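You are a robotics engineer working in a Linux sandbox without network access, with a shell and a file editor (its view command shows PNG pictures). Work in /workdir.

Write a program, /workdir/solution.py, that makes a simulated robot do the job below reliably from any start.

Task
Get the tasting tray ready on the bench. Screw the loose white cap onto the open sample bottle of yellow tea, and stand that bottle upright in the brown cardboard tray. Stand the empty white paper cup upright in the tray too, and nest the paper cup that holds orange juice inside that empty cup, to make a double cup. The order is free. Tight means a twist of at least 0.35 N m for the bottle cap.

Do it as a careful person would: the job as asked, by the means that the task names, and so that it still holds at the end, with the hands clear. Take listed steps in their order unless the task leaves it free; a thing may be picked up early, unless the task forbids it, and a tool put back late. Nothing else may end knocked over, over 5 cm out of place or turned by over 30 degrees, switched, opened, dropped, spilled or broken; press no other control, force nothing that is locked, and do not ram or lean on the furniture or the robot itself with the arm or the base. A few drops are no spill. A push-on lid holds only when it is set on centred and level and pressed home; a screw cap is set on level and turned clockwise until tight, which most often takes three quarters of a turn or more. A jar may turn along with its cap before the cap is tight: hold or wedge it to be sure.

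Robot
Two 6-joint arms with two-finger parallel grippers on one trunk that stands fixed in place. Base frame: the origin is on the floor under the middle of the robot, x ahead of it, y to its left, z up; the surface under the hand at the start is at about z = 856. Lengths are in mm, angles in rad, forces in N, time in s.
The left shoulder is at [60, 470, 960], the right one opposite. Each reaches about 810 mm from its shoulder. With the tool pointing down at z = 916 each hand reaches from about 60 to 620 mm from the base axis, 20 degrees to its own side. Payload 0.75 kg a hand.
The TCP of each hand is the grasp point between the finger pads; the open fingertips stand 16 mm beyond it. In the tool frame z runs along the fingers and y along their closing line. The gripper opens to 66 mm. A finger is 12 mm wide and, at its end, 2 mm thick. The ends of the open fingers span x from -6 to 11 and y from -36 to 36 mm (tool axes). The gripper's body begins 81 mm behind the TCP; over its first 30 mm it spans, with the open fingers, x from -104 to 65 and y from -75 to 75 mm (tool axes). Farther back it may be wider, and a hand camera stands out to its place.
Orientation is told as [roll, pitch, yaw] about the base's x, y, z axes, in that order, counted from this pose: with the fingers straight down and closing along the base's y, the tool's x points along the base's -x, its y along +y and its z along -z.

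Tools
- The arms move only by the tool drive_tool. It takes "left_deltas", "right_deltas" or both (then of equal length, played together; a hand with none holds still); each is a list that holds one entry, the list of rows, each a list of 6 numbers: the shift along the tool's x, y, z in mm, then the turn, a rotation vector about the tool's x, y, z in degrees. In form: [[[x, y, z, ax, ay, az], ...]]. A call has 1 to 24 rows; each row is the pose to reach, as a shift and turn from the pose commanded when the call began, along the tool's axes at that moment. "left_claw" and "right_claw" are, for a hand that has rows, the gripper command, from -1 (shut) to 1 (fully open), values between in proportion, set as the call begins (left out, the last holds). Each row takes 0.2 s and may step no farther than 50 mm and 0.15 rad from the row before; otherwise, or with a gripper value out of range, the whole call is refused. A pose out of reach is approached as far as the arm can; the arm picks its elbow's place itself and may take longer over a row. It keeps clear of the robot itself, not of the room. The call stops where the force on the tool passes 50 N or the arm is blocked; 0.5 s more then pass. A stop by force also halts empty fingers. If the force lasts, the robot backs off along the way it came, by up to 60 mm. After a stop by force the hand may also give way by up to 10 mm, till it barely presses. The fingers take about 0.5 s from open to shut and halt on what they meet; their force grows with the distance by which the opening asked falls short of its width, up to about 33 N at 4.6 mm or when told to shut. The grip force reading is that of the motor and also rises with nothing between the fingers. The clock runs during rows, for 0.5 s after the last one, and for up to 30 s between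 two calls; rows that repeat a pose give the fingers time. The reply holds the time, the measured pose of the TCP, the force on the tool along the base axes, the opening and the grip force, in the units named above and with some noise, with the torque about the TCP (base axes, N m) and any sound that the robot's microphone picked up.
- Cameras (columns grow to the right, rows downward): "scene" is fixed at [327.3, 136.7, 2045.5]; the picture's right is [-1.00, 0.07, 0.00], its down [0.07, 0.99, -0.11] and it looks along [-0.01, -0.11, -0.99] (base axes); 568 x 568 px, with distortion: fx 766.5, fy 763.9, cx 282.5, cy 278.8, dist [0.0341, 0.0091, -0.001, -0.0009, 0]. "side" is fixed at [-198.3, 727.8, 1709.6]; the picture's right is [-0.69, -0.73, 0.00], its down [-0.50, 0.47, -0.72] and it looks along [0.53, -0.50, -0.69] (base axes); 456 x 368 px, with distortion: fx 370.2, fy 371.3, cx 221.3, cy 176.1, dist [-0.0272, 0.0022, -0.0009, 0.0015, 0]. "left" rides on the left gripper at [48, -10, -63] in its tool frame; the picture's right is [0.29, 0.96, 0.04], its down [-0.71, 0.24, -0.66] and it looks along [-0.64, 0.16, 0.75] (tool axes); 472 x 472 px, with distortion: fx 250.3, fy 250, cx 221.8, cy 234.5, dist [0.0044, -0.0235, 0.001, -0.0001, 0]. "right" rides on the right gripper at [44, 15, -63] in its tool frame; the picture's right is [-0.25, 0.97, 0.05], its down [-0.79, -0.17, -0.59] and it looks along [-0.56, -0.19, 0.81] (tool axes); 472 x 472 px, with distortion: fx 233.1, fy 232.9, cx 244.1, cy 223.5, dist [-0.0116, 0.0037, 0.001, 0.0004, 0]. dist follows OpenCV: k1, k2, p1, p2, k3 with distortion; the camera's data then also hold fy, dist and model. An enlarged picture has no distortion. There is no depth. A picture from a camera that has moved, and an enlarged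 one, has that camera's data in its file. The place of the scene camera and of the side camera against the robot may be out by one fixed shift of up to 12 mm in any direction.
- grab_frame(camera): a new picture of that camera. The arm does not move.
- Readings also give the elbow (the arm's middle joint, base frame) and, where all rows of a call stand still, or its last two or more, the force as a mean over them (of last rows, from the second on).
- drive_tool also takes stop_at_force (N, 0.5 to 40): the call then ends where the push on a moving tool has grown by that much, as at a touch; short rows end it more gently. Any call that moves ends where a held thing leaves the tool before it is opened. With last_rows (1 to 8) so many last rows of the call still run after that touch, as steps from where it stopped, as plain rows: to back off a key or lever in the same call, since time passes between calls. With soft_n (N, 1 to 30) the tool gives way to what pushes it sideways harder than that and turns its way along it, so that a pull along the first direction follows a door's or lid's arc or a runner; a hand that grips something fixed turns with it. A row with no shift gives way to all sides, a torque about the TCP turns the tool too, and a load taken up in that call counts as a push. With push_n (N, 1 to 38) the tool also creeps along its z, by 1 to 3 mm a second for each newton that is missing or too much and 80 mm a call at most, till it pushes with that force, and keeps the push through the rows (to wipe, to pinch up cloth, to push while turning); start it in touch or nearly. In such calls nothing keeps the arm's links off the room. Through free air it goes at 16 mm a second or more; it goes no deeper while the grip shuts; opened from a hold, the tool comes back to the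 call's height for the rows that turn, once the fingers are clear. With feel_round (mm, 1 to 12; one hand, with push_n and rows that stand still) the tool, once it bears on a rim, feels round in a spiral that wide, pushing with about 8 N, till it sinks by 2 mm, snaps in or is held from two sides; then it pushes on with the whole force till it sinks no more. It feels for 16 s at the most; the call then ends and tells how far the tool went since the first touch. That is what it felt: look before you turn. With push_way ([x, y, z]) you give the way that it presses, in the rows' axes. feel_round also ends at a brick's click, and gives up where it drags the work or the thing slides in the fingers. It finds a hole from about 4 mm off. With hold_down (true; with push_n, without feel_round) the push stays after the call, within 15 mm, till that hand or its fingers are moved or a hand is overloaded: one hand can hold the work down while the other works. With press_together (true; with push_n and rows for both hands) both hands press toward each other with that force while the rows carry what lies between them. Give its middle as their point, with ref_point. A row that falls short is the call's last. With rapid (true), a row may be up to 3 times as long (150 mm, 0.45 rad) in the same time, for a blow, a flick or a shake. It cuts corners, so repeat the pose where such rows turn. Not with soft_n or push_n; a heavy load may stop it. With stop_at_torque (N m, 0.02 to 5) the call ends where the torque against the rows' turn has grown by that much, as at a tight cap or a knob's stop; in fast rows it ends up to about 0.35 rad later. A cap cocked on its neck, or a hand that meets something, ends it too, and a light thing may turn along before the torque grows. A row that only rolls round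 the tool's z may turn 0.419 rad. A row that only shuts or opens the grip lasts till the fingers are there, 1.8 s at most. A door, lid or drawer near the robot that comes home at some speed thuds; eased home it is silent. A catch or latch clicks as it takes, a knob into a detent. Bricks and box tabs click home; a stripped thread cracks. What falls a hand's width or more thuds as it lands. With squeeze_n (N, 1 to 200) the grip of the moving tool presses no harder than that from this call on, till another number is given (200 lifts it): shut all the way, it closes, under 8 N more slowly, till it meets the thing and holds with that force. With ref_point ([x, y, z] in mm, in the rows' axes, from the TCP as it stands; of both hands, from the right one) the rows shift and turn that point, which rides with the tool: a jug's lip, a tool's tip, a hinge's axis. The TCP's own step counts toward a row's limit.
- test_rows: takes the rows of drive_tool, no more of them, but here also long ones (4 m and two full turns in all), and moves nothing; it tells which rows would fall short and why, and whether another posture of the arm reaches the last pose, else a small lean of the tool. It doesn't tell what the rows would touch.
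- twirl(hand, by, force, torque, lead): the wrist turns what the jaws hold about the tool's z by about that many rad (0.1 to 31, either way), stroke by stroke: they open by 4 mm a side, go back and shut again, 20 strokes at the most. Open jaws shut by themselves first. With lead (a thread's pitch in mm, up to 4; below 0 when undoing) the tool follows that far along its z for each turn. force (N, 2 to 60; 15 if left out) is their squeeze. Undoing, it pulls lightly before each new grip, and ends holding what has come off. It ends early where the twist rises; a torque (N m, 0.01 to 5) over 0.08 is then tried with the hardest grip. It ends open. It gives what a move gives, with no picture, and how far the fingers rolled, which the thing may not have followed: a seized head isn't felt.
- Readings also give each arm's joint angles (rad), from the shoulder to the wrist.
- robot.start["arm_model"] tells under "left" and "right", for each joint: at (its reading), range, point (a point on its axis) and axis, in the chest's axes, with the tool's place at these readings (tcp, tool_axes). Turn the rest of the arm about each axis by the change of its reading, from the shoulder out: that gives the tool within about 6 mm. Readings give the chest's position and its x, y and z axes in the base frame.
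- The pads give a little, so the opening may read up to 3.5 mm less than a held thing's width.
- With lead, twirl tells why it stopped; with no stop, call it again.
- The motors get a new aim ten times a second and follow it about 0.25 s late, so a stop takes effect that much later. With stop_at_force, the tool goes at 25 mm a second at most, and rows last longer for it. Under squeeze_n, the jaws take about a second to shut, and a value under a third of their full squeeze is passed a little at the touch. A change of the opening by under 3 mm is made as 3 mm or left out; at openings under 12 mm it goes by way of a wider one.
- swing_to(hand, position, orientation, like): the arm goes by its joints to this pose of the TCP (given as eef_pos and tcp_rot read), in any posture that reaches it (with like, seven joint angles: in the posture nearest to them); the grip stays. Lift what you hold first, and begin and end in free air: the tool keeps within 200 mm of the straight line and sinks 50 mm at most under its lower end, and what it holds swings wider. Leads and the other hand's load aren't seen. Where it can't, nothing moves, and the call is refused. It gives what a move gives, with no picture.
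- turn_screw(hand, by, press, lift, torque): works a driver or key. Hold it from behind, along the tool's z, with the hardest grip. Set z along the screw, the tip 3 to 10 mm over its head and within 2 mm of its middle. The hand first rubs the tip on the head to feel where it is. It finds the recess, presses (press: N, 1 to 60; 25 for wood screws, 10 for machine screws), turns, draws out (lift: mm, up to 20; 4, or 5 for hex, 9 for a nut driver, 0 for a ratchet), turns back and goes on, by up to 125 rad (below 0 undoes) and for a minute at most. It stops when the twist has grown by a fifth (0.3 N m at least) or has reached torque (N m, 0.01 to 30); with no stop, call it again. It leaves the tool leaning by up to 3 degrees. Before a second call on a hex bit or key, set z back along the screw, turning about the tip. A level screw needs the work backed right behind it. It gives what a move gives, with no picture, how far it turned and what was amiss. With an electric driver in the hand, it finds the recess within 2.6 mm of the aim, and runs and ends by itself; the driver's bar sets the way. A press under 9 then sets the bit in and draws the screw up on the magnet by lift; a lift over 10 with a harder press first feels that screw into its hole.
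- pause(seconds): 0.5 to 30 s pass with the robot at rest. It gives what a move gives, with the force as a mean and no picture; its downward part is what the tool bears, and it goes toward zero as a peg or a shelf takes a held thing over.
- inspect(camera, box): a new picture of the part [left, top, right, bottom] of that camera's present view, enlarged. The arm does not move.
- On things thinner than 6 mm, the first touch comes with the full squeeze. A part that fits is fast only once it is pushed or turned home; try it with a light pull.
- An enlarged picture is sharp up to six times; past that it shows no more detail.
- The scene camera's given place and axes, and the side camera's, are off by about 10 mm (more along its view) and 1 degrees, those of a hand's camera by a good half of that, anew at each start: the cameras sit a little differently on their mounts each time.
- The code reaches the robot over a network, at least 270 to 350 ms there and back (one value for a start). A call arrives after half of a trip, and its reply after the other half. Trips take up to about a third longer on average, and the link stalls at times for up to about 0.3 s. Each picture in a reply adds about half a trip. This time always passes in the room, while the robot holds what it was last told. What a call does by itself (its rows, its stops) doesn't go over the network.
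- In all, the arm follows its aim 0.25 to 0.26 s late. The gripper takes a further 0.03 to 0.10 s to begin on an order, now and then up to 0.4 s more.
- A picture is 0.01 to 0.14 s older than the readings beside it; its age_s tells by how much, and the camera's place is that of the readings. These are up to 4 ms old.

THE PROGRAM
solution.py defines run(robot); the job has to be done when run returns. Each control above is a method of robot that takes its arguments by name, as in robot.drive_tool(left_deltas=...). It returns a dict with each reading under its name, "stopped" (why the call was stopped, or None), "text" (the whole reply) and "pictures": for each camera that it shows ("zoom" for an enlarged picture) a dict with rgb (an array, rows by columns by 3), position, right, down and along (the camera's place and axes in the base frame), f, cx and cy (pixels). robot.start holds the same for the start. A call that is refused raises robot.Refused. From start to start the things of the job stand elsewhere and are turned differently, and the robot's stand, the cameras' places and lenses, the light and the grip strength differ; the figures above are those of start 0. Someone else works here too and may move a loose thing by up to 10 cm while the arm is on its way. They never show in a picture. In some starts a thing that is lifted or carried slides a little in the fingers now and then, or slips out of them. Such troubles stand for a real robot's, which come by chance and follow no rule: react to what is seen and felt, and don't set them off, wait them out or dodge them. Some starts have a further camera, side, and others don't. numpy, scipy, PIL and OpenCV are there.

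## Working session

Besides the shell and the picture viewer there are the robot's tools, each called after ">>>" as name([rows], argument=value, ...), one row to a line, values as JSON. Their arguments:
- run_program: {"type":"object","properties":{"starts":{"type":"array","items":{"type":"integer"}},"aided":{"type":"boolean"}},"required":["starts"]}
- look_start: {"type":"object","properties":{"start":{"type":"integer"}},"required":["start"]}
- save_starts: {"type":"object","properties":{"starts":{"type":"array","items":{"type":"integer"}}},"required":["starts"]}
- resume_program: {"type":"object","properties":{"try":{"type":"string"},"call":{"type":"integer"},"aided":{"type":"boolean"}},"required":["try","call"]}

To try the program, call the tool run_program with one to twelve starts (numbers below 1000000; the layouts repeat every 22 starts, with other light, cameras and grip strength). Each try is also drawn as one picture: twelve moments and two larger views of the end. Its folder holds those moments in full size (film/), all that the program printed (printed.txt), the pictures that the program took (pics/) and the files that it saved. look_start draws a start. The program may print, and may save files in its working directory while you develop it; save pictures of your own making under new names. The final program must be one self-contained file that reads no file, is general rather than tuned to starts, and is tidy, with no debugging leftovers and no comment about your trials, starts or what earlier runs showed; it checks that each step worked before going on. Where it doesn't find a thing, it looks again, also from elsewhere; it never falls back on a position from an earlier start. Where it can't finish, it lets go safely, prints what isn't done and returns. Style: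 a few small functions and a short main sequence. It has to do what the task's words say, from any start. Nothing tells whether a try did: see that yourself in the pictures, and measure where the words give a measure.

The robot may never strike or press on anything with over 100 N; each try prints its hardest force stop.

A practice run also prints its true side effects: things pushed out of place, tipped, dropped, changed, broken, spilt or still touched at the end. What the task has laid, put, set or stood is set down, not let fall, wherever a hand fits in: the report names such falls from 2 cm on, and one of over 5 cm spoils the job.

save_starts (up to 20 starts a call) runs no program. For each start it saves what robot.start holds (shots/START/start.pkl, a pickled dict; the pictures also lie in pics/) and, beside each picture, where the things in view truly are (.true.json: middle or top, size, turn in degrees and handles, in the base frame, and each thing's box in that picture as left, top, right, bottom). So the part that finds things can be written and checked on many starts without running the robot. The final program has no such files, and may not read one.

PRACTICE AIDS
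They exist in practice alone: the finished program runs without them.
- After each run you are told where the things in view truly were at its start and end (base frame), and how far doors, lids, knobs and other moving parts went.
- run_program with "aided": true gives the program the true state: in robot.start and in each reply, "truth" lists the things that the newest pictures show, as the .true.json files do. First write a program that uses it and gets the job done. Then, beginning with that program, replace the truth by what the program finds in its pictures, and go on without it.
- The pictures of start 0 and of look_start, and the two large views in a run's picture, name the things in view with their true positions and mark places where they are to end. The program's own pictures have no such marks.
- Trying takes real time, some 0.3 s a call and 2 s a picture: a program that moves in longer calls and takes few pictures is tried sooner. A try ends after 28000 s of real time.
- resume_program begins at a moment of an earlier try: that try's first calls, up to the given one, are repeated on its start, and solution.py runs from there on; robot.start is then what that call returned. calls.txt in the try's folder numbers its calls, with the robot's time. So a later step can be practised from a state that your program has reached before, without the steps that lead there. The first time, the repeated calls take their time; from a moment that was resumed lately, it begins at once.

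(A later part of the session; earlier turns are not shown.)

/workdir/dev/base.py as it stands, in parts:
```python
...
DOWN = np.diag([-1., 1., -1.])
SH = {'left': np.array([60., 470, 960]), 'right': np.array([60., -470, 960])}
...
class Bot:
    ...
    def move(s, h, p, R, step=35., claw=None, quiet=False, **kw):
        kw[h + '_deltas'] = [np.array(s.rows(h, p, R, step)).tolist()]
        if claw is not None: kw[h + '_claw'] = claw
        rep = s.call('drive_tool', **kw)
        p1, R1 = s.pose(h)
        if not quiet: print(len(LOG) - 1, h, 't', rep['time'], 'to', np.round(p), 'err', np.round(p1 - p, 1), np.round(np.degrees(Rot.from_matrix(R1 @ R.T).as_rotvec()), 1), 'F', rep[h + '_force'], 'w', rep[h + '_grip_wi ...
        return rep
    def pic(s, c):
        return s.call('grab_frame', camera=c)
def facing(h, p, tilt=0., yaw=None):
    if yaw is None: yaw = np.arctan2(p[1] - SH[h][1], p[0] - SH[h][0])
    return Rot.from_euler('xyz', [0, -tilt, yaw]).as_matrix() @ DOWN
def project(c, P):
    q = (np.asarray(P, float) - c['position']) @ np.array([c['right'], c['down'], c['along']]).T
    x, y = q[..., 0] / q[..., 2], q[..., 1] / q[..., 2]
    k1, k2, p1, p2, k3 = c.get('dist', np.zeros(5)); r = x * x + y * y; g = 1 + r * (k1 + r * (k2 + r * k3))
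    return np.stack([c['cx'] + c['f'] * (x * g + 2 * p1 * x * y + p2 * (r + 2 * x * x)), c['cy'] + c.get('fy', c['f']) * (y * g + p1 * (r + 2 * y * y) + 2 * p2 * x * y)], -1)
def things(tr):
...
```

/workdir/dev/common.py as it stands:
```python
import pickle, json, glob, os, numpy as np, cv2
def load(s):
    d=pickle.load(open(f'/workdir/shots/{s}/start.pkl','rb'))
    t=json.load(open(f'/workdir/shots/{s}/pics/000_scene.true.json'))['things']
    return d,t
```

```bash
cd /workdir; ls -la runs/003_start2 runs/003_start2/*/ | head -80; cut -c1-900 runs/003_start2/printed.txt | head -70; head -5 runs/003_start2/calls.txt | cut -c1-200
```

```text
runs/003_start2:
total 20956
drwxr-xr-x 4 agent agent     4096 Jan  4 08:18 .
drwxr-xr-x 3 agent agent     4096 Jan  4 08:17 ..
-rw-r--r-- 1 agent agent     1322 Jan  1  1970 calls.txt
drwxr-xr-x 2 agent agent     4096 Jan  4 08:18 film
-rw-r--r-- 1 agent agent   960857 Jan  1  1970 film.png
-rw-r--r-- 1 agent agent 20455954 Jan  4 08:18 log.pkl
drwxr-xr-x 2 agent agent     4096 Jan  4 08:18 pics
-rw-r--r-- 1 agent agent     6233 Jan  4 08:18 printed.txt
-rw-r--r-- 1 agent agent     4187 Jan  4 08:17 solution.py

runs/003_start2/film/:
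total 2044
drwxr-xr-x 2 agent agent   4096 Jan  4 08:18 .
drwxr-xr-x 4 agent agent   4096 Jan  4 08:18 ..
-rw-r--r-- 1 agent agent 183716 Jan  1  1970 00_0s.png
-rw-r--r-- 1 agent agent 168129 Jan  1  1970 01_6s.png
-rw-r--r-- 1 agent agent 174877 Jan  1  1970 02_7s.png
-rw-r--r-- 1 agent agent 169989 Jan  1  1970 03_15s.png
-rw-r--r-- 1 agent agent 169317 Jan  1  1970 04_21s.png
-rw-r--r-- 1 agent agent 170225 Jan  1  1970 05_27s.png
-rw-r--r-- 1 agent agent 169436 Jan  1  1970 06_38s.png
-rw-r--r-- 1 agent agent 168591 Jan  1  1970 07_44s.png
-rw-r--r-- 1 agent agent 168128 Jan  1  1970 08_50s.png
-rw-r--r-- 1 agent agent 168284 Jan  1  1970 09_55s.png
-rw-r--r-- 1 agent agent 168414 Jan  1  1970 10_61s.png
-rw-r--r-- 1 agent agent 174477 Jan  1  1970 11_65s.png

runs/003_start2/pics/:
total 8164
drwxr-xr-x 2 agent agent   4096 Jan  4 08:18 .
drwxr-xr-x 4 agent agent   4096 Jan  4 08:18 ..
-rw-r--r-- 1 agent agent    275 Jan  1  1970 000_left.json
-rw-r--r-- 1 agent agent 272484 Jan  1  1970 000_left.png
-rw-r--r-- 1 agent agent    276 Jan  1  1970 000_right.json
-rw-r--r-- 1 agent agent 301636 Jan  1  1970 000_right.png
-rw-r--r-- 1 agent agent    276 Jan  1  1970 000_scene.json
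-rw-r--r-- 1 agent agent 454136 Jan  1  1970 000_scene.png
-rw-r--r-- 1 agent agent    273 Jan  1  1970 000_side.json
-rw-r--r-- 1 agent agent 209691 Jan  1  1970 000_side.png
-rw-r--r-- 1 agent agent    276 Jan  1  1970 006_scene.json
-rw-r--r-- 1 agent agent 447197 Jan  1  1970 006_scene.png
-rw-r--r-- 1 agent agent    273 Jan  1  1970 007_side.json
-rw-r--r-- 1 agent agent 202103 Jan  1  1970 007_side.png
-rw-r--r-- 1 agent agent    198 Jan  1  1970 008_zoom.json
-rw-r--r-- 1 agent agent 407220 Jan  1  1970 008_zoom.png
-rw-r--r-- 1 agent agent    195 Jan  1  1970 009_zoom.json
-rw-r--r-- 1 agent agent 205977 Jan  1  1970 009_zoom.png
-rw-r--r-- 1 agent agent    195 Jan  1  1970 010_zoom.json
-rw-r--r-- 1 agent agent 384203 Jan  1  1970 010_zoom.png
-rw-r--r-- 1 agent agent    194 Jan  1  1970 011_zoom.json
-rw-r--r-- 1 agent agent 176142 Jan  1  1970 011_zoom.png
-rw-r--r-- 1 agent agent    197 Jan  1  1970 012_zoom.json
-rw-r--r-- 1 agent agent 384652 Jan  1  1970 012_zoom.png
-rw-r--r-- 1 agent agent    196 Jan  1  1970 013_zoom.json
-rw-r--r-- 1 agent agent 172901 Jan  1  1970 013_zoom.png
-rw-r--r-- 1 agent agent    197 Jan  1  1970 014_zoom.json
-rw-r--r-- 1 agent agent 397457 Jan  1  1970 014_zoom.png
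-rw-r--r-- 1 agent agent    196 Jan  1  1970 015_zoom.json
-rw-r--r-- 1 agent agent 179203 Jan  1  1970 015_zoom.png
-rw-r--r-- 1 agent agent    277 Jan  1  1970 021_left.json
-rw-r--r-- 1 agent agent 248403 Jan  1  1970 021_left.png
-rw-r--r-- 1 agent agent    276 Jan  1  1970 027_left.json
-rw-r--r-- 1 agent agent 236082 Jan  1  1970 027_left.png
-rw-r--r-- 1 agent agent    277 Jan  1  1970 033_left.json
-rw-r--r-- 1 agent agent 261654 Jan  1  1970 033_left.png
-rw-r--r-- 1 agent agent    277 Jan  1  1970 039_left.json
-rw-r--r-- 1 agent agent 273545 Jan  1  1970 039_left.png
-rw-r--r-- 1 agent agent    274 Jan  1  1970 045_left.json
-rw-r--r-- 1 agent agent 268339 Jan  1  1970 045_left.png
-rw-r--r-- 1 agent agent    275 Jan  1  1970 051_right.json
-rw-r--r-- 1 agent agent 288074 Jan  1  1970 051_right.png
-rw-r--r-- 1 agent agent    273 Jan  1  1970 057_right.json
-rw-r--r-- 1 agent agent 292054 Jan  1  1970 057_right.png
-rw-r--r-- 1 agent agent    278 Jan  1  1970 059_left.json
-rw-r--r-- 1 agent agent 264514 Jan  1  1970 059_left.png
-rw-r--r-- 1 agent agent    278 Jan  1  1970 061_left.json
-rw-r--r-- 1 agent agent 253986 Jan  1  1970 061_left.png
-rw-r--r-- 1 agent agent    277 Jan  1  1970 063_left.json
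/workdir/runs/003_start2 dict_keys(['stopped', 'text', 'time', 'left_eef_pos', 'left_tcp_rot', 'left_force', 'left_wrist_torque', 'left_grip_width', 'left_grip_force', 'left_joint angles', 'left_elbow', 'right_eef_pos', 'right_tcp_rot', 'right_force', 'right_wrist_torque', 'right_grip_width', 'right_grip_force', 'right_joint angles', 'right_elbow', 'chest position', 'chest axes', 'truth', 'pictures', 'arm_model'])
{'bottle': {'name': 'tea sample bottle', 'centre': [436.0, 252.0, 942.0], 'size': [58.0, 56.0, 146.0], 'yaw': 58.0, 'tilt': 0, 'foot_top_z': [869.0, 1015.0]}, 'cup1': {'name': 'paper tasting cup', 'centre': [387.0, -298.0, 902.0], 'size': [59.0, 58.0, 66.0], 'yaw': 57.0, 'tilt': 0, 'foot_top_z': [869.0, 935.0]}, 'cup2': {'name': 'paper tasting cup', 'centre': [537.0, -237.0, 902.0], 'size': [59.0, 58.0, 66.0], 'yaw': -86.0, 'tilt': 0, 'foot_top_z': [869.0, 935.0]}, 'cap': {'name': 'bottle cap', 'centre': [348.0, 79.0, 877.0], 'size': [40.0, 39.0, 16.0], 'yaw': -79.0, 'tilt': 0, 'foot_top_z': [869.0, 885.0]}, 'tray': {'name': 'cardboard delivery tray', 'centre': [462.0, -33.0, 897.0], 'size': [203.0, 146.0, 57.0], 'yaw': 5.0, 'tilt': 0, 'foot_top_z': [869.0, 925.0]}}
1 left t 2.5 to [ 250  400 1150] err [ 2.7 -2.2 -2.4] [-0.6  0.3  0.1] F [10.4, -5.0, 8.2] w 66.0 0.0
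2 left t 3.5 to [ 250  400 1150] err [-0.3  1.4 -1.3] [-0.4  0.4  0.1] F [8.5, -2.7, 3.3] w 66.0 0.2
3 right t 6.0 to [ 250 -400 1150] err [ 1.2  1.  -2.1] [0.6 0.2 0. ] F [10.7, 4.8, 9.3] w 66.0 0.1
4 right t 7.0 to [ 250 -400 1150] err [-0.3 -1.9 -1.8] [ 0.3  0.4 -0. ] F [5.9, 2.1, -0.6] w 66.0 0.1
time: 7.0
left_eef_pos: [249.5, 401.9, 1148.7]
left_tcp_rot: [-0.005, 0.005, -0.35]
left_force: [6.5, -3.2, 1.8]
left_wrist_torque: [-0.24, -0.31, -0.02]
left_grip_width: 66.0
left_grip_force: 0.0
left_joint angles: [0.339, -0.469, 0.0, 1.721, 0.007, 1.895, -0.012]
left_elbow: [-17.9, 497.0, 1255.0]
right_eef_pos: [249.7, -401.9, 1148.2]
right_tcp_rot: [0.007, 0.004, 0.353]
right_force: [5.9, 2.1, -0.6]
right_wrist_torque: [0.24, -0.36, 0.03]
right_grip_width: 66.0
right_grip_force: 0.1
right_joint angles: [0.339, -0.469, 0.0, 1.723, 0.007, 1.892, -0.014]
right_elbow: [-18.1, -497.0, 1253.8]
right joints allow a turn about the tool's z of: [2.967, -2.967]
chest position: [-0.0, 0.1, 960.1]
chest axes: [[1.0, 0.0, 0.0], [0.0, 1.0, 0.0], [0.0, 0.0, 1.0]] dict_keys(['stopped', 'text', 'time', 'left_eef_pos', 'left_tcp_rot', 'left_force', 'left_wrist_torque', 'left_grip_width', 'left_grip_force', 'left_joint angles', 'left_elbow', 'right_eef_pos', 'right_tcp_rot', 'right_force', 'right_wrist_torque', 'right_grip_width', 'right_grip_force', 'right_joint angles', 'right_elbow', "right joints allow a turn about the tool's z of", 'chest position', 'chest axes', 'truth', 'pictures']) []
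taken dict_keys(['stopped', 'text', 'taken', 'truth', 'pictures'])
4.81 times; it has an f, cx and cy of its own {'position': array([ 971.7,  -98.4, 1531.3]), 'right': array([0.1286, 0.9917, 0.    ]), 'down': array([ 0.6333, -0.0821, -0.7695]), 'along': array([-0.7631,  0.099 , -0.6386]), 'f': 1989.7, 'cx': 766.4, 'cy': -420.6, 'age_s': 0.044, 'rgb': (373, 456, 3)}
15 left t 14.8 to [348.  79. 997.] err [-3.5  3.2  1.8] [ 0.5 -0.7  0.1] F [-11.7, 16.7, -8.4] w 66.0 0.1
16 left t 15.9 to [348.  79. 997.] err [-1.2 -1.8  0.1] [ 0.2 -0.3 -0.3] F [-14.2, 19.0, -7.6] w 66.0 0.1
17 left t 16.9 to [348.  79. 997.] err [1.5 0.3 0.1] [-0.1  0.1 -0.1] F [-8.7, 11.7, -5.1] w 66.0 0.1
18 left t 17.9 to [348.  79. 997.] err [1.4 0.2 0.1] [-0.1  0.1 -0.1] F [-3.5, 6.2, -0.9] w 66.0 0.1
20 left t 19.6 to [348.  79. 937.] err [1.8 0.4 6.4] [-0.5 -0.2  0.1] F [2.2, -3.0, 6.4] w 66.0 0.0
21 left t 20.7 to [348.  79. 937.] err [ 0.2 -1.  -1. ] [-0.4  0.   0.1] F [3.1, -2.3, 6.6] w 66.0 0.1
22 left t 21.7 to [348.  79. 937.] err [-0.4 -0.9 -1. ] [ 0.  -0.2  0.1] F [-2.9, 4.4, 1.7] w 66.0 0.2
23 left t 22.8 to [348.  79. 937.] err [-1.3  0.1 -1.4] [ 0.4 -0.  -0.2] F [-6.7, 8.5, 0.0] w 66.0 0.0
25 left t 25.3 to [ 348.   79. 1097.] err [-1.   0.  -1.6] [ 0.6  0.2 -0.3] F [-17.3, 22.4, -14.1] w 66.0 0.1
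26 left t 26.5 to [ 348.   79. 1097.] err [ 1.5 -0.6 -1.4] [0.2 0.  0.1] F [0.6, -1.3, 3.6] w 66.0 0.1
27 left t 27.6 to [ 348.   79. 1097.] err [ 1.7 -1.6 -8.4] [0.6 0.5 0.1] F [15.9, -20.7, 13.4] w 66.0 0.0
28 left t 28.7 to [ 348.   79. 1097.] err [ 0.6 -0.9 -7.6] [0.7 0.8 0.1] F [13.7, -19.9, 9.0] w 66.0 0.1
30 left t 31.2 to [ 436.  252. 1092.] err [0.9 0.8 2.9] [-1.1  0.5  0. ] F [21.4, -12.6, 11.8] w 66.0 0.1
31 left t 32.2 to [ 436.  252. 1092.] err [1.2 1.9 0.1] [-0.4  0.3  0.1] F [21.6, -11.4, 10.8] w 66.0 0.0
32 left t 33.4 to [ 436.  252. 1092.] err [-0.1 -0.6 -0.9] [ 0.2 -0.1 -0. ] F [20.6, -11.8, 11.4] w 66.0 0.1
33 left t 34.4 to [ 436.  252. 1092.] err [-0.1 -0.6 -0.9] [ 0.2 -0.1 -0. ] F [16.2, -8.3, 5.8] w 66.0 0.0
35 left t 36.1 to [ 436.  252. 1052.] err [-0.3  0.   0.5] [ 0.1 -0.2 -0. ] F [19.9, -12.4, 7.3] w 66.0 0.0
36 left t 37.2 to [ 436.  252. 1052.] err [-0.7 -0.1 -0.1] [ 0.  -0.2  0. ] F [7.3, -5.2, -1.1] w 66.0 0.1
37 left t 38.2 to [ 436.  252. 1052.] err [-0.7 -0.1 -0.1] [ 0.  -0.2  0. ] F [7.8, -5.2, -0.4] w 66.0 0.0
38 left t 39.2 to [ 436.  252. 1052.] err [-1.6  1.4  0.3] [-0.3  0.3  0.1] F [-5.9, 2.5, -8.4] w 66.0 0.1
40 right t 41.9 to [ 387. -298. 1052.] err [-1.8 -1.9  5.2] [-0.1 -0.1 -0.6] F [-11.5, -6.8, -5.5] w 66.0 0.0
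41 right t 42.9 to [ 387. -298. 1052.] err [0.8 0.6 3.4] [ 0.2 -0.6  0. ] F [-4.6, -3.3, 1.0] w 66.0 0.0
42 right t 44.0 to [ 387. -298. 1052.] err [1.2 0.9 1.5] [ 0.1 -0.5  0.4] F [2.4, 1.4, 7.9] w 66.0 0.1
43 right t 45.0 to [ 387. -298. 1052.] err [ 0.   0.1 -1.2] [-0.  -0.2  0.3] F [1.5, 0.8, 6.8] w 66.0 0.0
45 right t 46.7 to [ 387. -298.  992.] err [0.3 0.2 1.8] [-0.2  0.1 -0.1] F [1.4, 0.3, 6.6] w 66.0 0.0
46 right t 47.7 to [ 387. -298.  992.] err [-0.8  0.8 -3.1] [ 0.   0.2 -0.1] F [4.0, 2.7, 7.7] w 66.0 0.0
47 right t 48.8 to [ 387. -298.  992.] err [-0.8  0.3 -3.3] [ 0.1  0.2 -0.1] F [-6.4, -3.4, -2.7] w 66.0 0.1
48 right t 49.8 to [ 387. -298.  992.] err [-2.1 -0.4 -1.9] [-0.1  0.7  0. ] F [-12.5, -5.4, -6.1] w 66.0 0.1
51.5 43.0 0.1
53.1 23.0 0.0
54.8 0.0 26.3
56.8 65.9 0.0
58.5 43.0 0.0
60.2 23.0 0.1
61.9 0.0 25.8
64.3 65.6 0.0
1 2.5 s drive_tool
2 3.5 s drive_tool
3 6.0 s drive_tool
4 7.0 s drive_tool
5 7.4 s grab_frame
```

View /workdir/runs/003_start2/film.png

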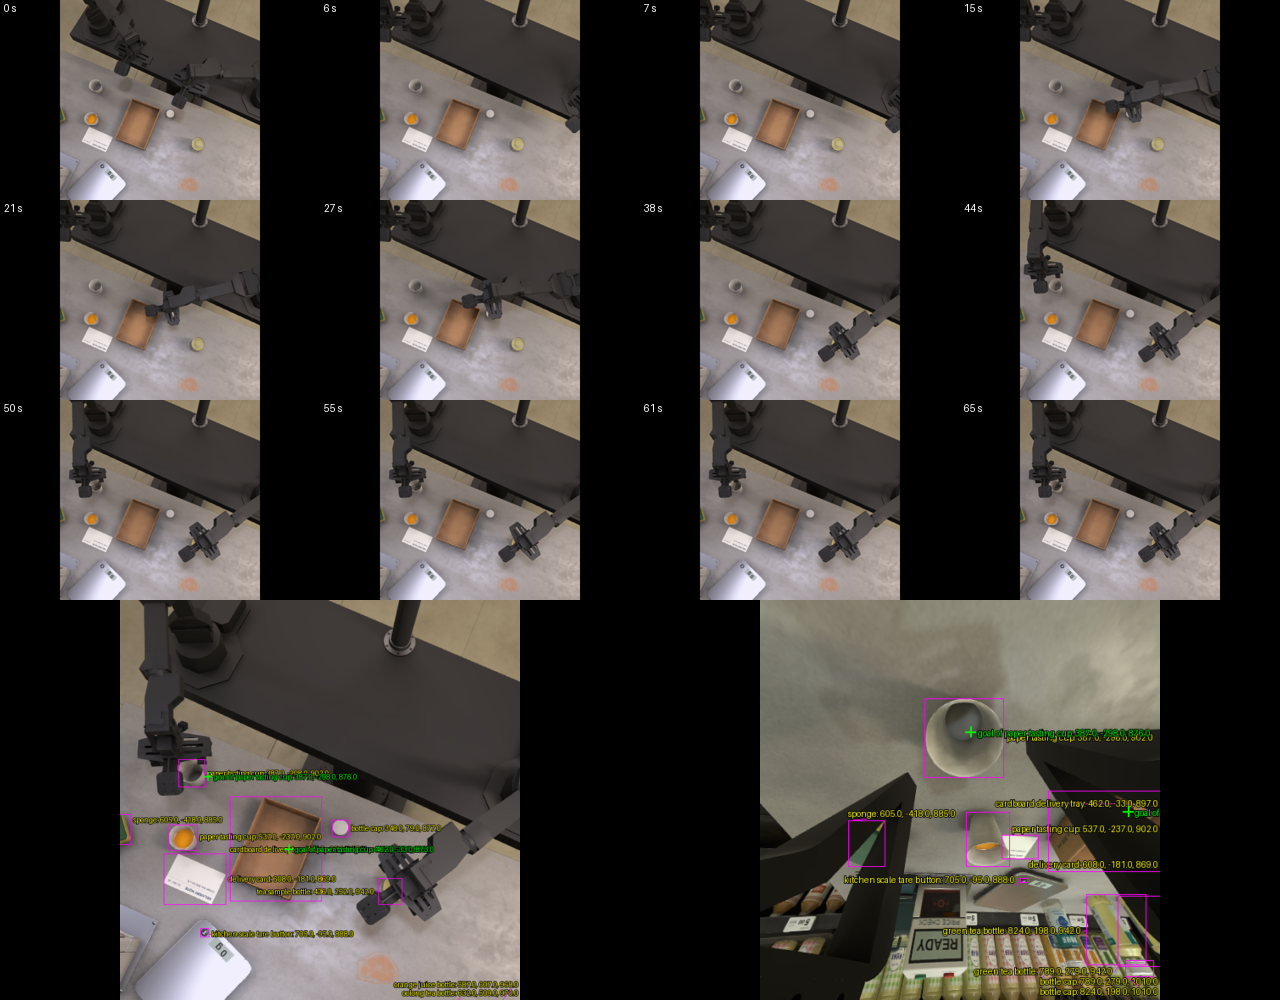

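```bash
cd /workdir; df -h . | tail -1; cat >> dev/common.py <<'E'
from base import project, things, DOWN, Rot
def log(n):
    return pickle.load(open(glob.glob(f'/workdir/runs/{n:03d}_*/log.pkl')[0],'rb'))
def sheet(ims,cols,path='/workdir/dev/v.png',size=None):
    size=size or max(max(i.shape[:2]) for i in ims)
    o=[]
    for i in ims:
        k=size/max(i.shape[:2]); i=cv2.resize(i,None,fx=k,fy=k,interpolation=cv2.INTER_AREA if k<1 else cv2.INTER_CUBIC)[:size,:size]
        if i.ndim==2: i=np.dstack([i]*3)
        c=np.zeros((size,size,3),np.uint8); c[:i.shape[0],:i.shape[1]]=i; o.append(c)
    while len(o)%cols: o.append(o[0]*0)
    cv2.imwrite(path,np.vstack([np.hstack(o[k:k+cols]) for k in range(0,len(o),cols)])[:,:,::-1])
def circ(c,r,n=48):
    a=np.linspace(0,2*np.pi,n,endpoint=False); return np.array(c,float)+r*np.c_[np.cos(a),np.sin(a),0*a]
def dots(im,uv,col=(255,0,0),k=1):
    for u in np.reshape(uv,(-1,2)):
        if np.all(np.abs(u)<5000): cv2.circle(im,(int(round(((u[0]+.5)*k-.5)*16)),int(round(((u[1]+.5)*k-.5)*16))),12,col,-1,cv2.LINE_AA,4)
E
python3 - <<'E'
import sys; sys.path.insert(0,'dev')
from common import *
L=log(3); T=things(L[0][2]['truth'])
z=[r['pictures']['zoom']['rgb'] for n,k,r in L if n=='inspect']
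sheet(z[0::2]+z[1::2],4,size=460)
ims=[]
for n,k,r in L:
    if n=='grab_frame' and k['camera'] in('left','right'):
        c=r['pictures'][k['camera']]; im=c['rgb'].copy()
        for nm,rad in(('cap',19.5),('bottle',17),('cup1',29),('cup2',29)):
            dots(im,project(c,circ([*T[nm]['centre'][:2],T[nm]['foot_top_z'][1]],rad,20)))
        ims.append(im)
sheet(ims[:12],4,'dev/h.png',size=460)
E
```

```text
/dev/vda        252G  1.6G   80G   2% /
```

View /workdir/dev/v.png

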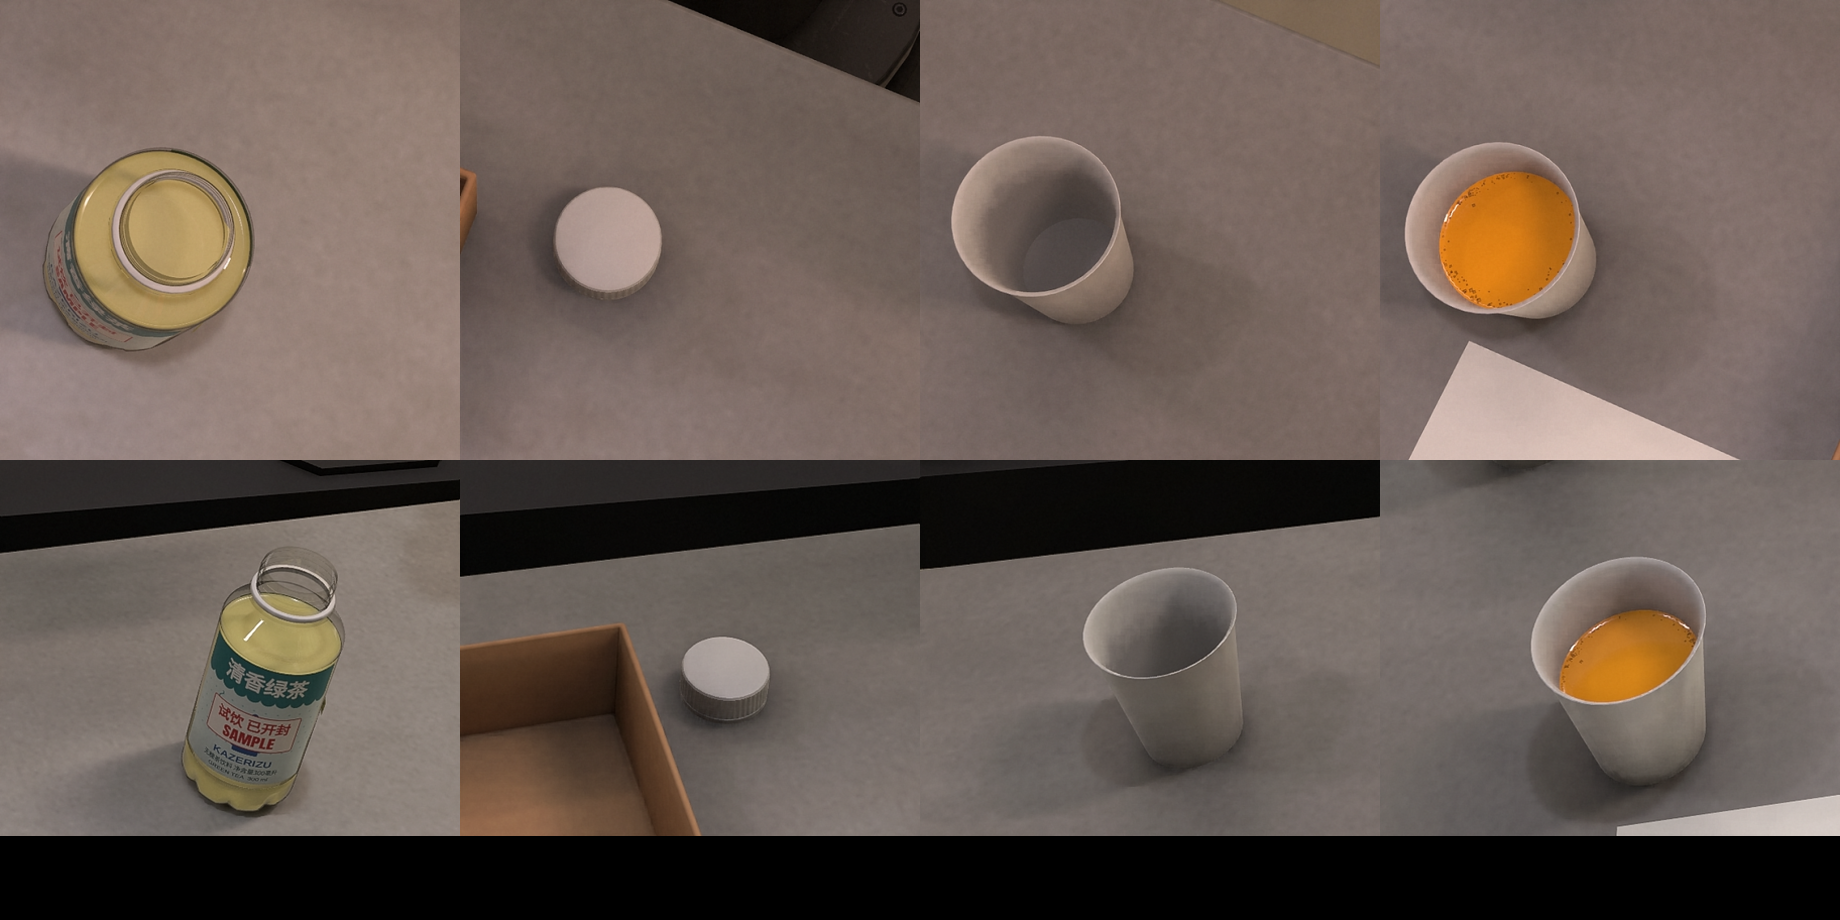

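View /workdir/dev/h.png

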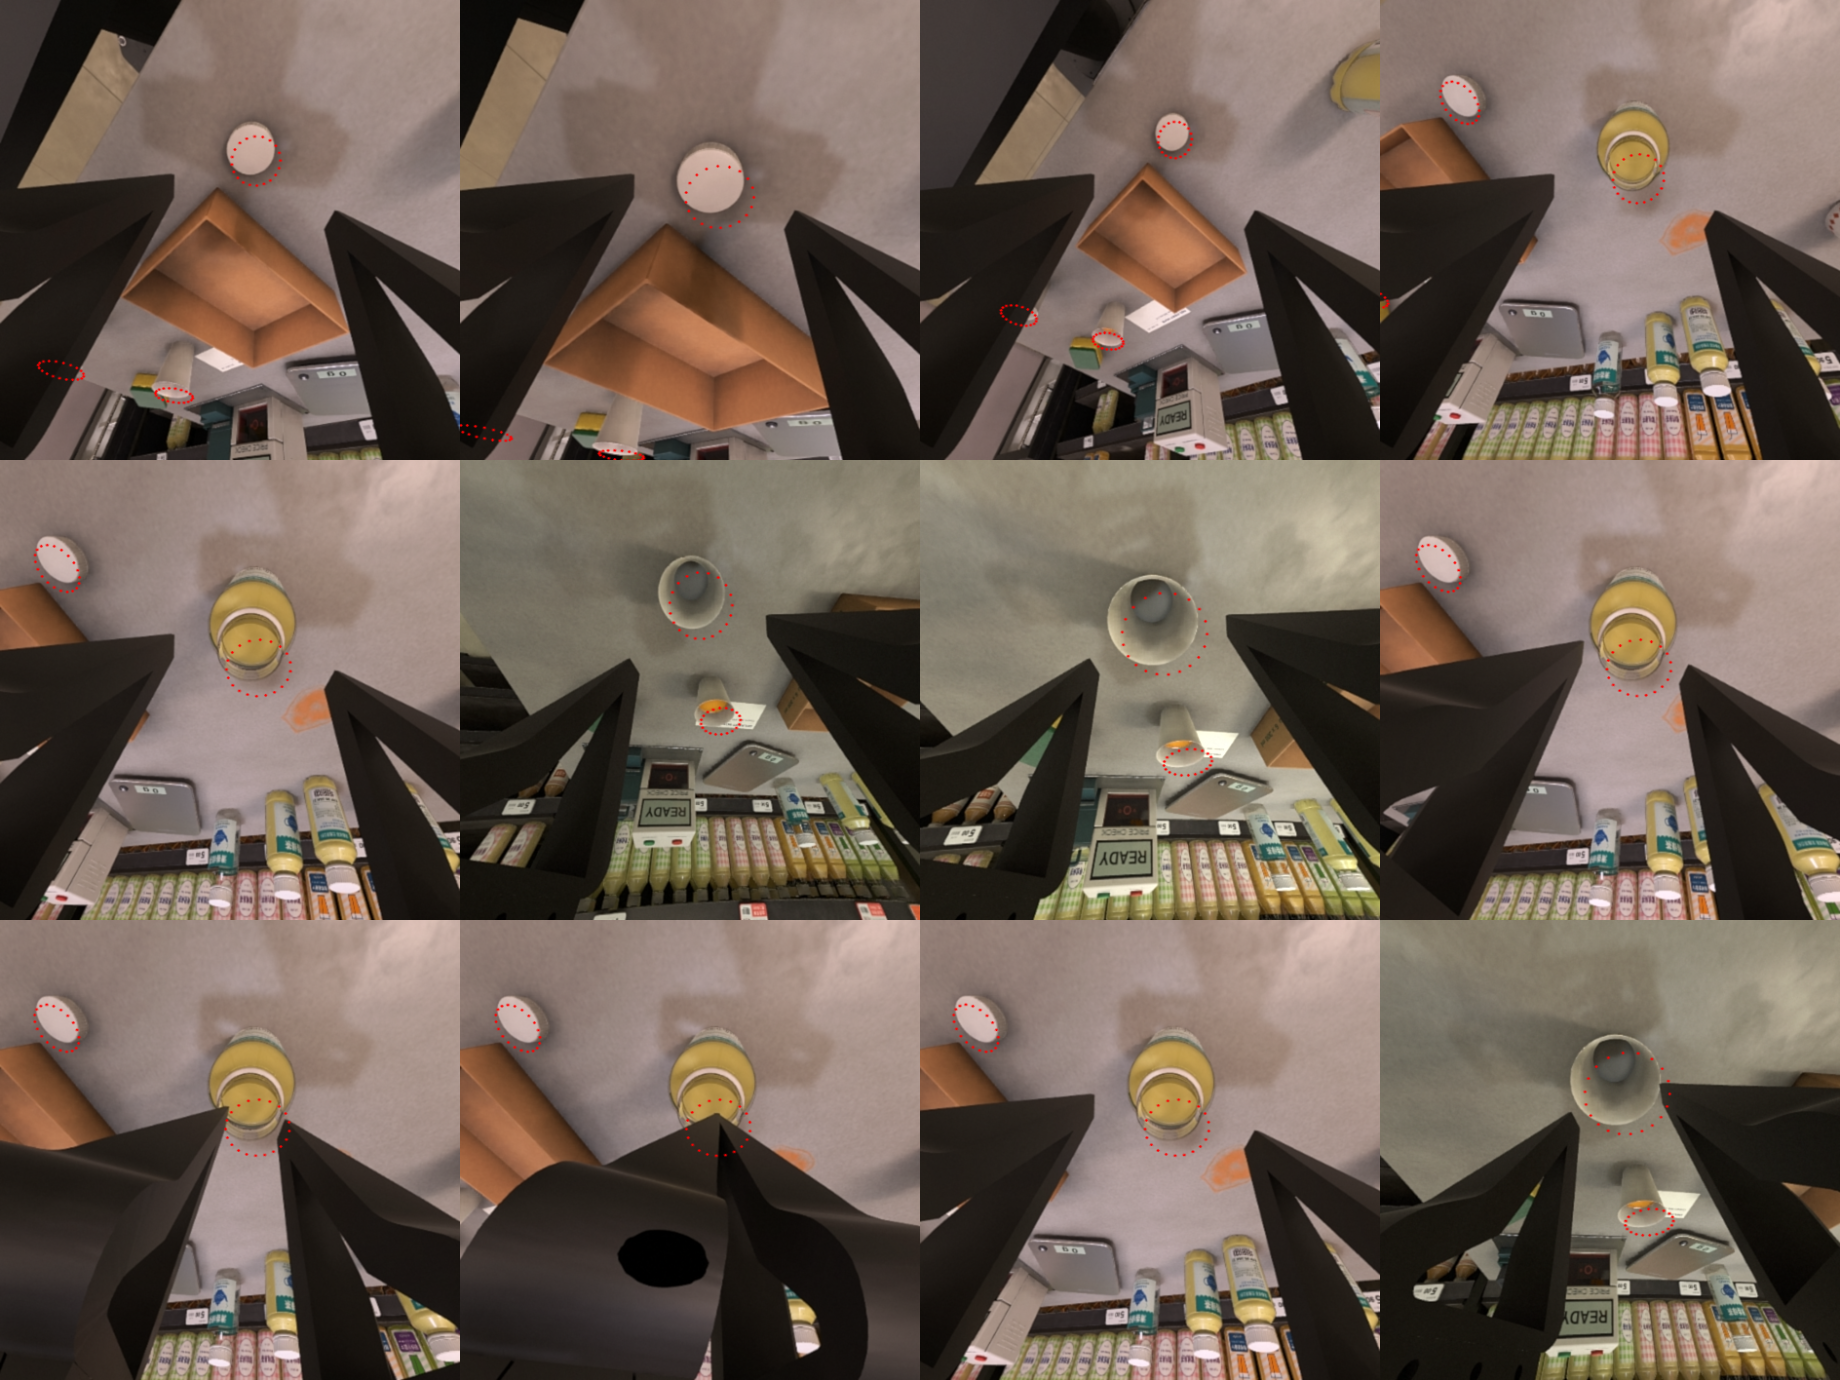

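```bash
cd /workdir; cat > dev/e2.py <<'E'
def main(b):
    z0 = things(b.now['truth'])['tray']['foot_top_z'][0]
    for h, p in (('left', [250, 400, 1150]), ('right', [250, -400, 1150])):
        b.move(h, p, facing(h, p))
    b.pic('scene'); b.pic('side')
    rng = np.random.default_rng(1)
    for h, sg in (('left', 1), ('right', -1)):
        n = 0
        while n < 30:
            tilt = np.radians([0, 0, 0, 15, 30, 30, 45, 60, 75, 85][n // 3]); p = np.array([rng.uniform(260, 480), sg * rng.uniform(-150, 330), z0 + rng.uniform(190, 280) + 50 * np.sin(tilt)])
            yaw = np.arctan2(p[1] - SH[h][1], p[0] - SH[h][0]) + sg * rng.uniform(-0.2, 1.1) * (1 if tilt < .6 else .5)
            R = facing(h, p, tilt, yaw) @ Rot.from_rotvec([rng.uniform(-.2, .2), 0, 0]).as_matrix()
            if not 330 < np.linalg.norm(p - 200 * R[:, 2] - SH[h]) < 590: continue
            n += 1
            b.move(h, p, R, quiet=True); b.pic(h)
        p = [250, sg * 400, 1150]; b.move(h, p, facing(h, p))
E
cat dev/base.py dev/e2.py > solution.py
```

```text
(no output)
```

>>> run_program(starts=[2,3,7,8], aided=true)

```text
start 2: the program ran to its end; ended at 176 s after 126 calls; force stops 0; side effects: none; picture: runs/004_start2/film.png
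truly, at the start (base frame, mm): tea sample bottle middle [436.0, 252.0, 942.0], turned 58.0 degrees; delivery tray top [462.0, -33.0, 873.0], turned 5.0 degrees; paper tasting cup middle [387.0, -298.0, 902.0], turned 57.0 degrees; paper tasting cup middle [537.0, -237.0, 902.0], turned -86.0 degrees; bottle cap middle [348.0, 79.0, 877.0], turned -79.0 degrees; cardboard delivery tray middle [462.0, -33.0, 897.0], turned 5.0 degrees; stationery drawer middle [384.0, 87.0, 743.0], slid to 0.0 (shut 0.0, open 330.0); delivery card middle [608.0, -181.0, 869.0], turned -88.0 degrees; spares drawer middle [403.0, -306.0, 743.0], slid to 0.0 (shut 0.0, open 330.0)
truly, at the end (base frame, mm): tea sample bottle middle [436.0, 252.0, 942.0], turned 58.0 degrees; delivery tray top [462.0, -33.0, 873.0], turned 5.0 degrees; paper tasting cup middle [387.0, -298.0, 902.0], turned 57.0 degrees; paper tasting cup middle [537.0, -237.0, 902.0], turned -86.0 degrees; bottle cap middle [348.0, 79.0, 877.0], turned -79.0 degrees; sponge middle [605.0, -418.0, 885.0]; spares drawer middle [403.0, -306.0, 743.0], slid to 0.0 (shut 0.0, open 330.0); orange juice bottle middle [587.0, 607.0, 968.0], turned -97.0 degrees; oolong tea bottle middle [632.0, 509.0, 970.0], turned -87.0 degrees
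truly, parts that move: stationery drawer slides from 0 (shut) to 330 (open) mm: 0 at the start, 0 to 0 on the way, 0 at the end; spares drawer slides from 0 (shut) to 330 (open) mm: 0 at the start, 0 to 0 on the way, 0 at the end; tag drawer slides from 0 (shut) to 330 (open) mm: 0 at the start, 0 to 0 on the way, 0 at the end; kitchen scale tare button slides from 0 (shut) to 2 (open) mm: -0 at the start, -0 to -0 on the way, -0 at the end; power button slides from 0 (shut) to 3 (open) mm: -0 at the start, -0 to -0 on the way, -0 at the end; print button slides from 0 (shut) to 3 (open) mm: -0 at the start, -0 to -0 on the way, -0 at the end; sticker roll lid turns from 0 (shut) to 105 (open) degrees: -0 at the start, -0 to -0 on the way, -0 at the end
1 left t 2.5 to [ 250  400 1150] err [ 2.7 -2.2 -2.4] [-0.6  0.3  0.1] F [10.4, -5.0, 8.2] w 66.0 0.0
2 right t 5.0 to [ 250 -400 1150] err [ 2.3  0.1 -1.7] [0.6 0.3 0.2] F [10.3, 5.1, 9.3] w 66.0 0.0
65 left t 88.4 to [ 250  400 1150] err [-3.1  2.8  3.9] [-3.5 -0.5 -0. ] F [-4.9, 1.2, -6.3] w 66.0 0.0
126 right t 175.5 to [ 250 -400 1150] err [ 6.5  3.5 -2.1] [ 1.2 -0.1  0.5] F [10.4, 4.4, 8.3] w 66.0 0.2

start 3: the program ran to its end; ended at 169 s after 126 calls; force stops 0; side effects: none; picture: runs/004_start3/film.png
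truly, at the start (base frame, mm): tea sample bottle middle [511.0, 227.0, 925.0], turned 16.0 degrees; delivery tray top [455.0, 46.0, 856.0], turned 11.0 degrees; paper tasting cup middle [409.0, -107.0, 885.0], turned -34.0 degrees; paper tasting cup middle [518.0, -176.0, 885.0], turned -97.0 degrees; bottle cap middle [332.0, 213.0, 860.0], turned -141.0 degrees; cardboard delivery tray middle [455.0, 46.0, 880.0], turned 11.0 degrees; stationery drawer middle [367.0, 183.0, 726.0], slid to 0.0 (shut 0.0, open 330.0); delivery card middle [597.0, -79.0, 852.0], turned -73.0 degrees; spares drawer middle [403.0, -209.0, 726.0], slid to 0.0 (shut 0.0, open 330.0)
truly, at the end (base frame, mm): tea sample bottle middle [511.0, 227.0, 925.0], turned 16.0 degrees; delivery tray top [455.0, 46.0, 856.0], turned 11.0 degrees; paper tasting cup middle [409.0, -107.0, 885.0], turned -34.0 degrees; paper tasting cup middle [518.0, -176.0, 885.0], turned -97.0 degrees; bottle cap middle [332.0, 213.0, 860.0], turned -141.0 degrees; sponge middle [588.0, -355.0, 868.0]
truly, parts that move: stationery drawer slides from 0 (shut) to 330 (open) mm: 0 at the start, 0 to 0 on the way, 0 at the end; spares drawer slides from 0 (shut) to 330 (open) mm: 0 at the start, 0 to 0 on the way, 0 at the end; tag drawer slides from 0 (shut) to 330 (open) mm: 0 at the start, 0 to 0 on the way, 0 at the end; kitchen scale tare button slides from 0 (shut) to 2 (open) mm: -0 at the start, -0 to -0 on the way, -0 at the end; power button slides from 0 (shut) to 3 (open) mm: -0 at the start, -0 to -0 on the way, -0 at the end; print button slides from 0 (shut) to 3 (open) mm: -0 at the start, -0 to -0 on the way, -0 at the end; sticker roll lid turns from 0 (shut) to 105 (open) degrees: -0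 at the start, -0 to -0 on the way, -0 at the end
1 left t 2.1 to [ 250  400 1150] err [ 2.3 -2.5 -0.2] [-0.5  0.1  0.1] F [8.8, -4.2, 7.5] w 66.0 0.1
2 right t 4.9 to [ 250 -400 1150] err [ 2.9  1.8 -2.5] [0.9 0.  0.1] F [7.6, 3.8, 7.1] w 66.0 0.1
65 left t 85.9 to [ 250  400 1150] err [-8.1  8.   1.9] [-3.  -0.4  0.2] F [-5.9, 0.6, -11.1] w 66.0 0.1
126 right t 169.0 to [ 250 -400 1150] err [ 4.6  4.4 -6.9] [1.2 0.6 0.2] F [4.0, 2.5, -0.2] w 66.0 0.1

start 7: the program ran to its end; ended at 184 s after 126 calls; force stops 0; side effects: none; picture: runs/004_start7/film.png
truly, at the start (base frame, mm): tea sample bottle middle [409.0, 239.0, 941.0], turned -172.0 degrees; delivery tray top [481.0, -42.0, 872.0], turned -4.0 degrees; paper tasting cup middle [315.0, -212.0, 901.0], turned -86.0 degrees; paper tasting cup middle [423.0, -176.0, 901.0], turned -20.0 degrees; bottle cap middle [431.0, 152.0, 876.0], turned -141.0 degrees; cardboard delivery tray middle [481.0, -42.0, 896.0], turned -4.0 degrees; stationery drawer middle [416.0, 73.0, 742.0], slid to 0.0 (shut 0.0, open 330.0); delivery card middle [578.0, -214.0, 868.0], turned -52.0 degrees; spares drawer middle [381.0, -319.0, 742.0], slid to 0.0 (shut 0.0, open 330.0)
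truly, at the end (base frame, mm): tea sample bottle middle [409.0, 239.0, 941.0], turned -172.0 degrees; delivery tray top [481.0, -42.0, 872.0], turned -4.0 degrees; paper tasting cup middle [315.0, -212.0, 901.0], turned -86.0 degrees; paper tasting cup middle [423.0, -176.0, 901.0], turned -20.0 degrees; sponge middle [553.0, -521.0, 884.0]; bottle cap middle [431.0, 152.0, 876.0], turned -141.0 degrees; spares drawer middle [381.0, -319.0, 742.0], slid to 0.0 (shut 0.0, open 330.0)
truly, parts that move: stationery drawer slides from 0 (shut) to 330 (open) mm: 0 at the start, 0 to 0 on the way, 0 at the end; spares drawer slides from 0 (shut) to 330 (open) mm: 0 at the start, 0 to 0 on the way, 0 at the end; tag drawer slides from 0 (shut) to 330 (open) mm: 0 at the start, 0 to 0 on the way, 0 at the end; kitchen scale tare button slides from 0 (shut) to 2 (open) mm: -0 at the start, -0 to -0 on the way, -0 at the end; power button slides from 0 (shut) to 3 (open) mm: -0 at the start, -0 to -0 on the way, -0 at the end; print button slides from 0 (shut) to 3 (open) mm: -0 at the start, -0 to -0 on the way, -0 at the end; sticker roll lid turns from 0 (shut) to 105 (open) degrees: -0 at the start, -0 to -0 on the way, -0 at the end
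1 left t 2.5 to [ 250  400 1150] err [4.  0.6 0.3] [-0.7  0.4  0. ] F [9.3, -3.7, 7.3] w 66.0 0.1
2 right t 5.0 to [ 250 -400 1150] err [ 1.2 -0.1 -1.9] [0.8 0.2 0. ] F [9.5, 4.0, 8.6] w 66.0 0.1
65 left t 92.7 to [ 250  400 1150] err [-5.7  7.1  4.7] [-3.1 -0.7 -0.1] F [-3.1, -0.4, -0.7] w 66.0 0.2
126 right t 183.6 to [ 250 -400 1150] err [ 5.6  5.9 -5.8] [1.5 0.5 0.6] F [9.8, 4.2, 8.5] w 66.0 0.0

start 8: the program ran to its end; ended at 169 s after 126 calls; force stops 0; side effects: none; picture: runs/004_start8/film.png
truly, at the start (base frame, mm): tea sample bottle middle [509.0, 213.0, 931.0], turned -177.0 degrees; delivery tray top [442.0, -56.0, 862.0], turned 11.0 degrees; paper tasting cup middle [329.0, -224.0, 891.0], turned 103.0 degrees; paper tasting cup middle [444.0, -273.0, 891.0], turned -55.0 degrees; bottle cap middle [616.0, 675.0, 1055.0], turned -76.0 degrees; bottle cap middle [595.0, 575.0, 1050.0], turned -101.0 degrees; cardboard delivery tray middle [442.0, -56.0, 885.0], turned 11.0 degrees; peach tea bottle middle [616.0, 675.0, 959.0], turned -76.0 degrees; orange juice bottle middle [595.0, 575.0, 957.0], turned -101.0 degrees; bottle cap middle [634.0, 475.0, 1055.0], turned -91.0 degrees; delivery card middle [532.0, -195.0, 858.0], turned -86.0 degrees; bottle cap middle [325.0, 171.0, 866.0], turned -103.0 degrees; oolong tea bottle middle [634.0, 475.0, 959.0], turned -91.0 degrees; stationery drawer middle [361.0, 68.0, 731.0], slid to 0.0 (shut 0.0, open 330.0); tag drawer middle [366.0, 461.0, 731.0], slid to 0.0 (shut 0.0, open 330.0); spares drawer middle [356.0, -325.0, 731.0], slid to 0.0 (shut 0.0, open 330.0)
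truly, at the end (base frame, mm): tea sample bottle middle [509.0, 213.0, 931.0], turned -177.0 degrees; delivery tray top [442.0, -56.0, 862.0], turned 11.0 degrees; paper tasting cup middle [329.0, -224.0, 891.0], turned 103.0 degrees; paper tasting cup middle [444.0, -273.0, 891.0], turned -55.0 degrees; cardboard delivery tray middle [442.0, -56.0, 885.0], turned 11.0 degrees; delivery card middle [532.0, -195.0, 858.0], turned -86.0 degrees; bottle cap middle [325.0, 171.0, 866.0], turned -103.0 degrees; kitchen scale middle [720.0, -143.0, 867.0], turned -52.0 degrees; kitchen scale tare button middle [685.0, -239.0, 877.0], slid to -0.0 (shut 0.0, open 2.0); bottle cap middle [595.0, 575.0, 1050.0], turned -101.0 degrees; bottle cap middle [634.0, 475.0, 1055.0], turned -91.0 degrees; orange juice bottle middle [595.0, 575.0, 957.0], turned -101.0 degrees; power button middle [792.0, -294.0, 1009.0], slid to -0.0 (shut 0.0, open 3.0); oolong tea bottle middle [634.0, 475.0, 959.0], turned -91.0 degrees
truly, parts that move: stationery drawer slides from 0 (shut) to 330 (open) mm: 0 at the start, 0 to 0 on the way, 0 at the end; tag drawer slides from 0 (shut) to 330 (open) mm: 0 at the start, 0 to 0 on the way, 0 at the end; spares drawer slides from 0 (shut) to 330 (open) mm: 0 at the start, 0 to 0 on the way, 0 at the end; kitchen scale tare button slides from 0 (shut) to 2 (open) mm: -0 at the start, -0 to -0 on the way, -0 at the end; power button slides from 0 (shut) to 3 (open) mm: -0 at the start, -0 to -0 on the way, -0 at the end; print button slides from 0 (shut) to 3 (open) mm: -0 at the start, -0 to -0 on the way, -0 at the end; sticker roll lid turns from 0 (shut) to 105 (open) degrees: -0 at the start, -0 to -0 on the way, -0 at the end
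1 left t 2.7 to [ 250  400 1150] err [ 1.7 -0.4 -5.4] [1.  0.7 0.1] F [1.3, 0.2, -9.4] w 66.0 0.1
2 right t 5.3 to [ 250 -400 1150] err [ 3.1  0.9 -0.6] [ 0.5  0.2 -0.1] F [10.0, 4.0, 8.3] w 66.0 0.0
65 left t 87.3 to [ 250  400 1150] err [-4.2  4.9  1.9] [-3.4 -0.5 -0.2] F [-6.2, 1.3, -11.3] w 66.0 0.0
126 right t 169.2 to [ 250 -400 1150] err [181.4 330.9 -28.3] [ 42.4 -63.   20.2] F [13.6, 12.1, -1.8] w 66.0 0.0
```

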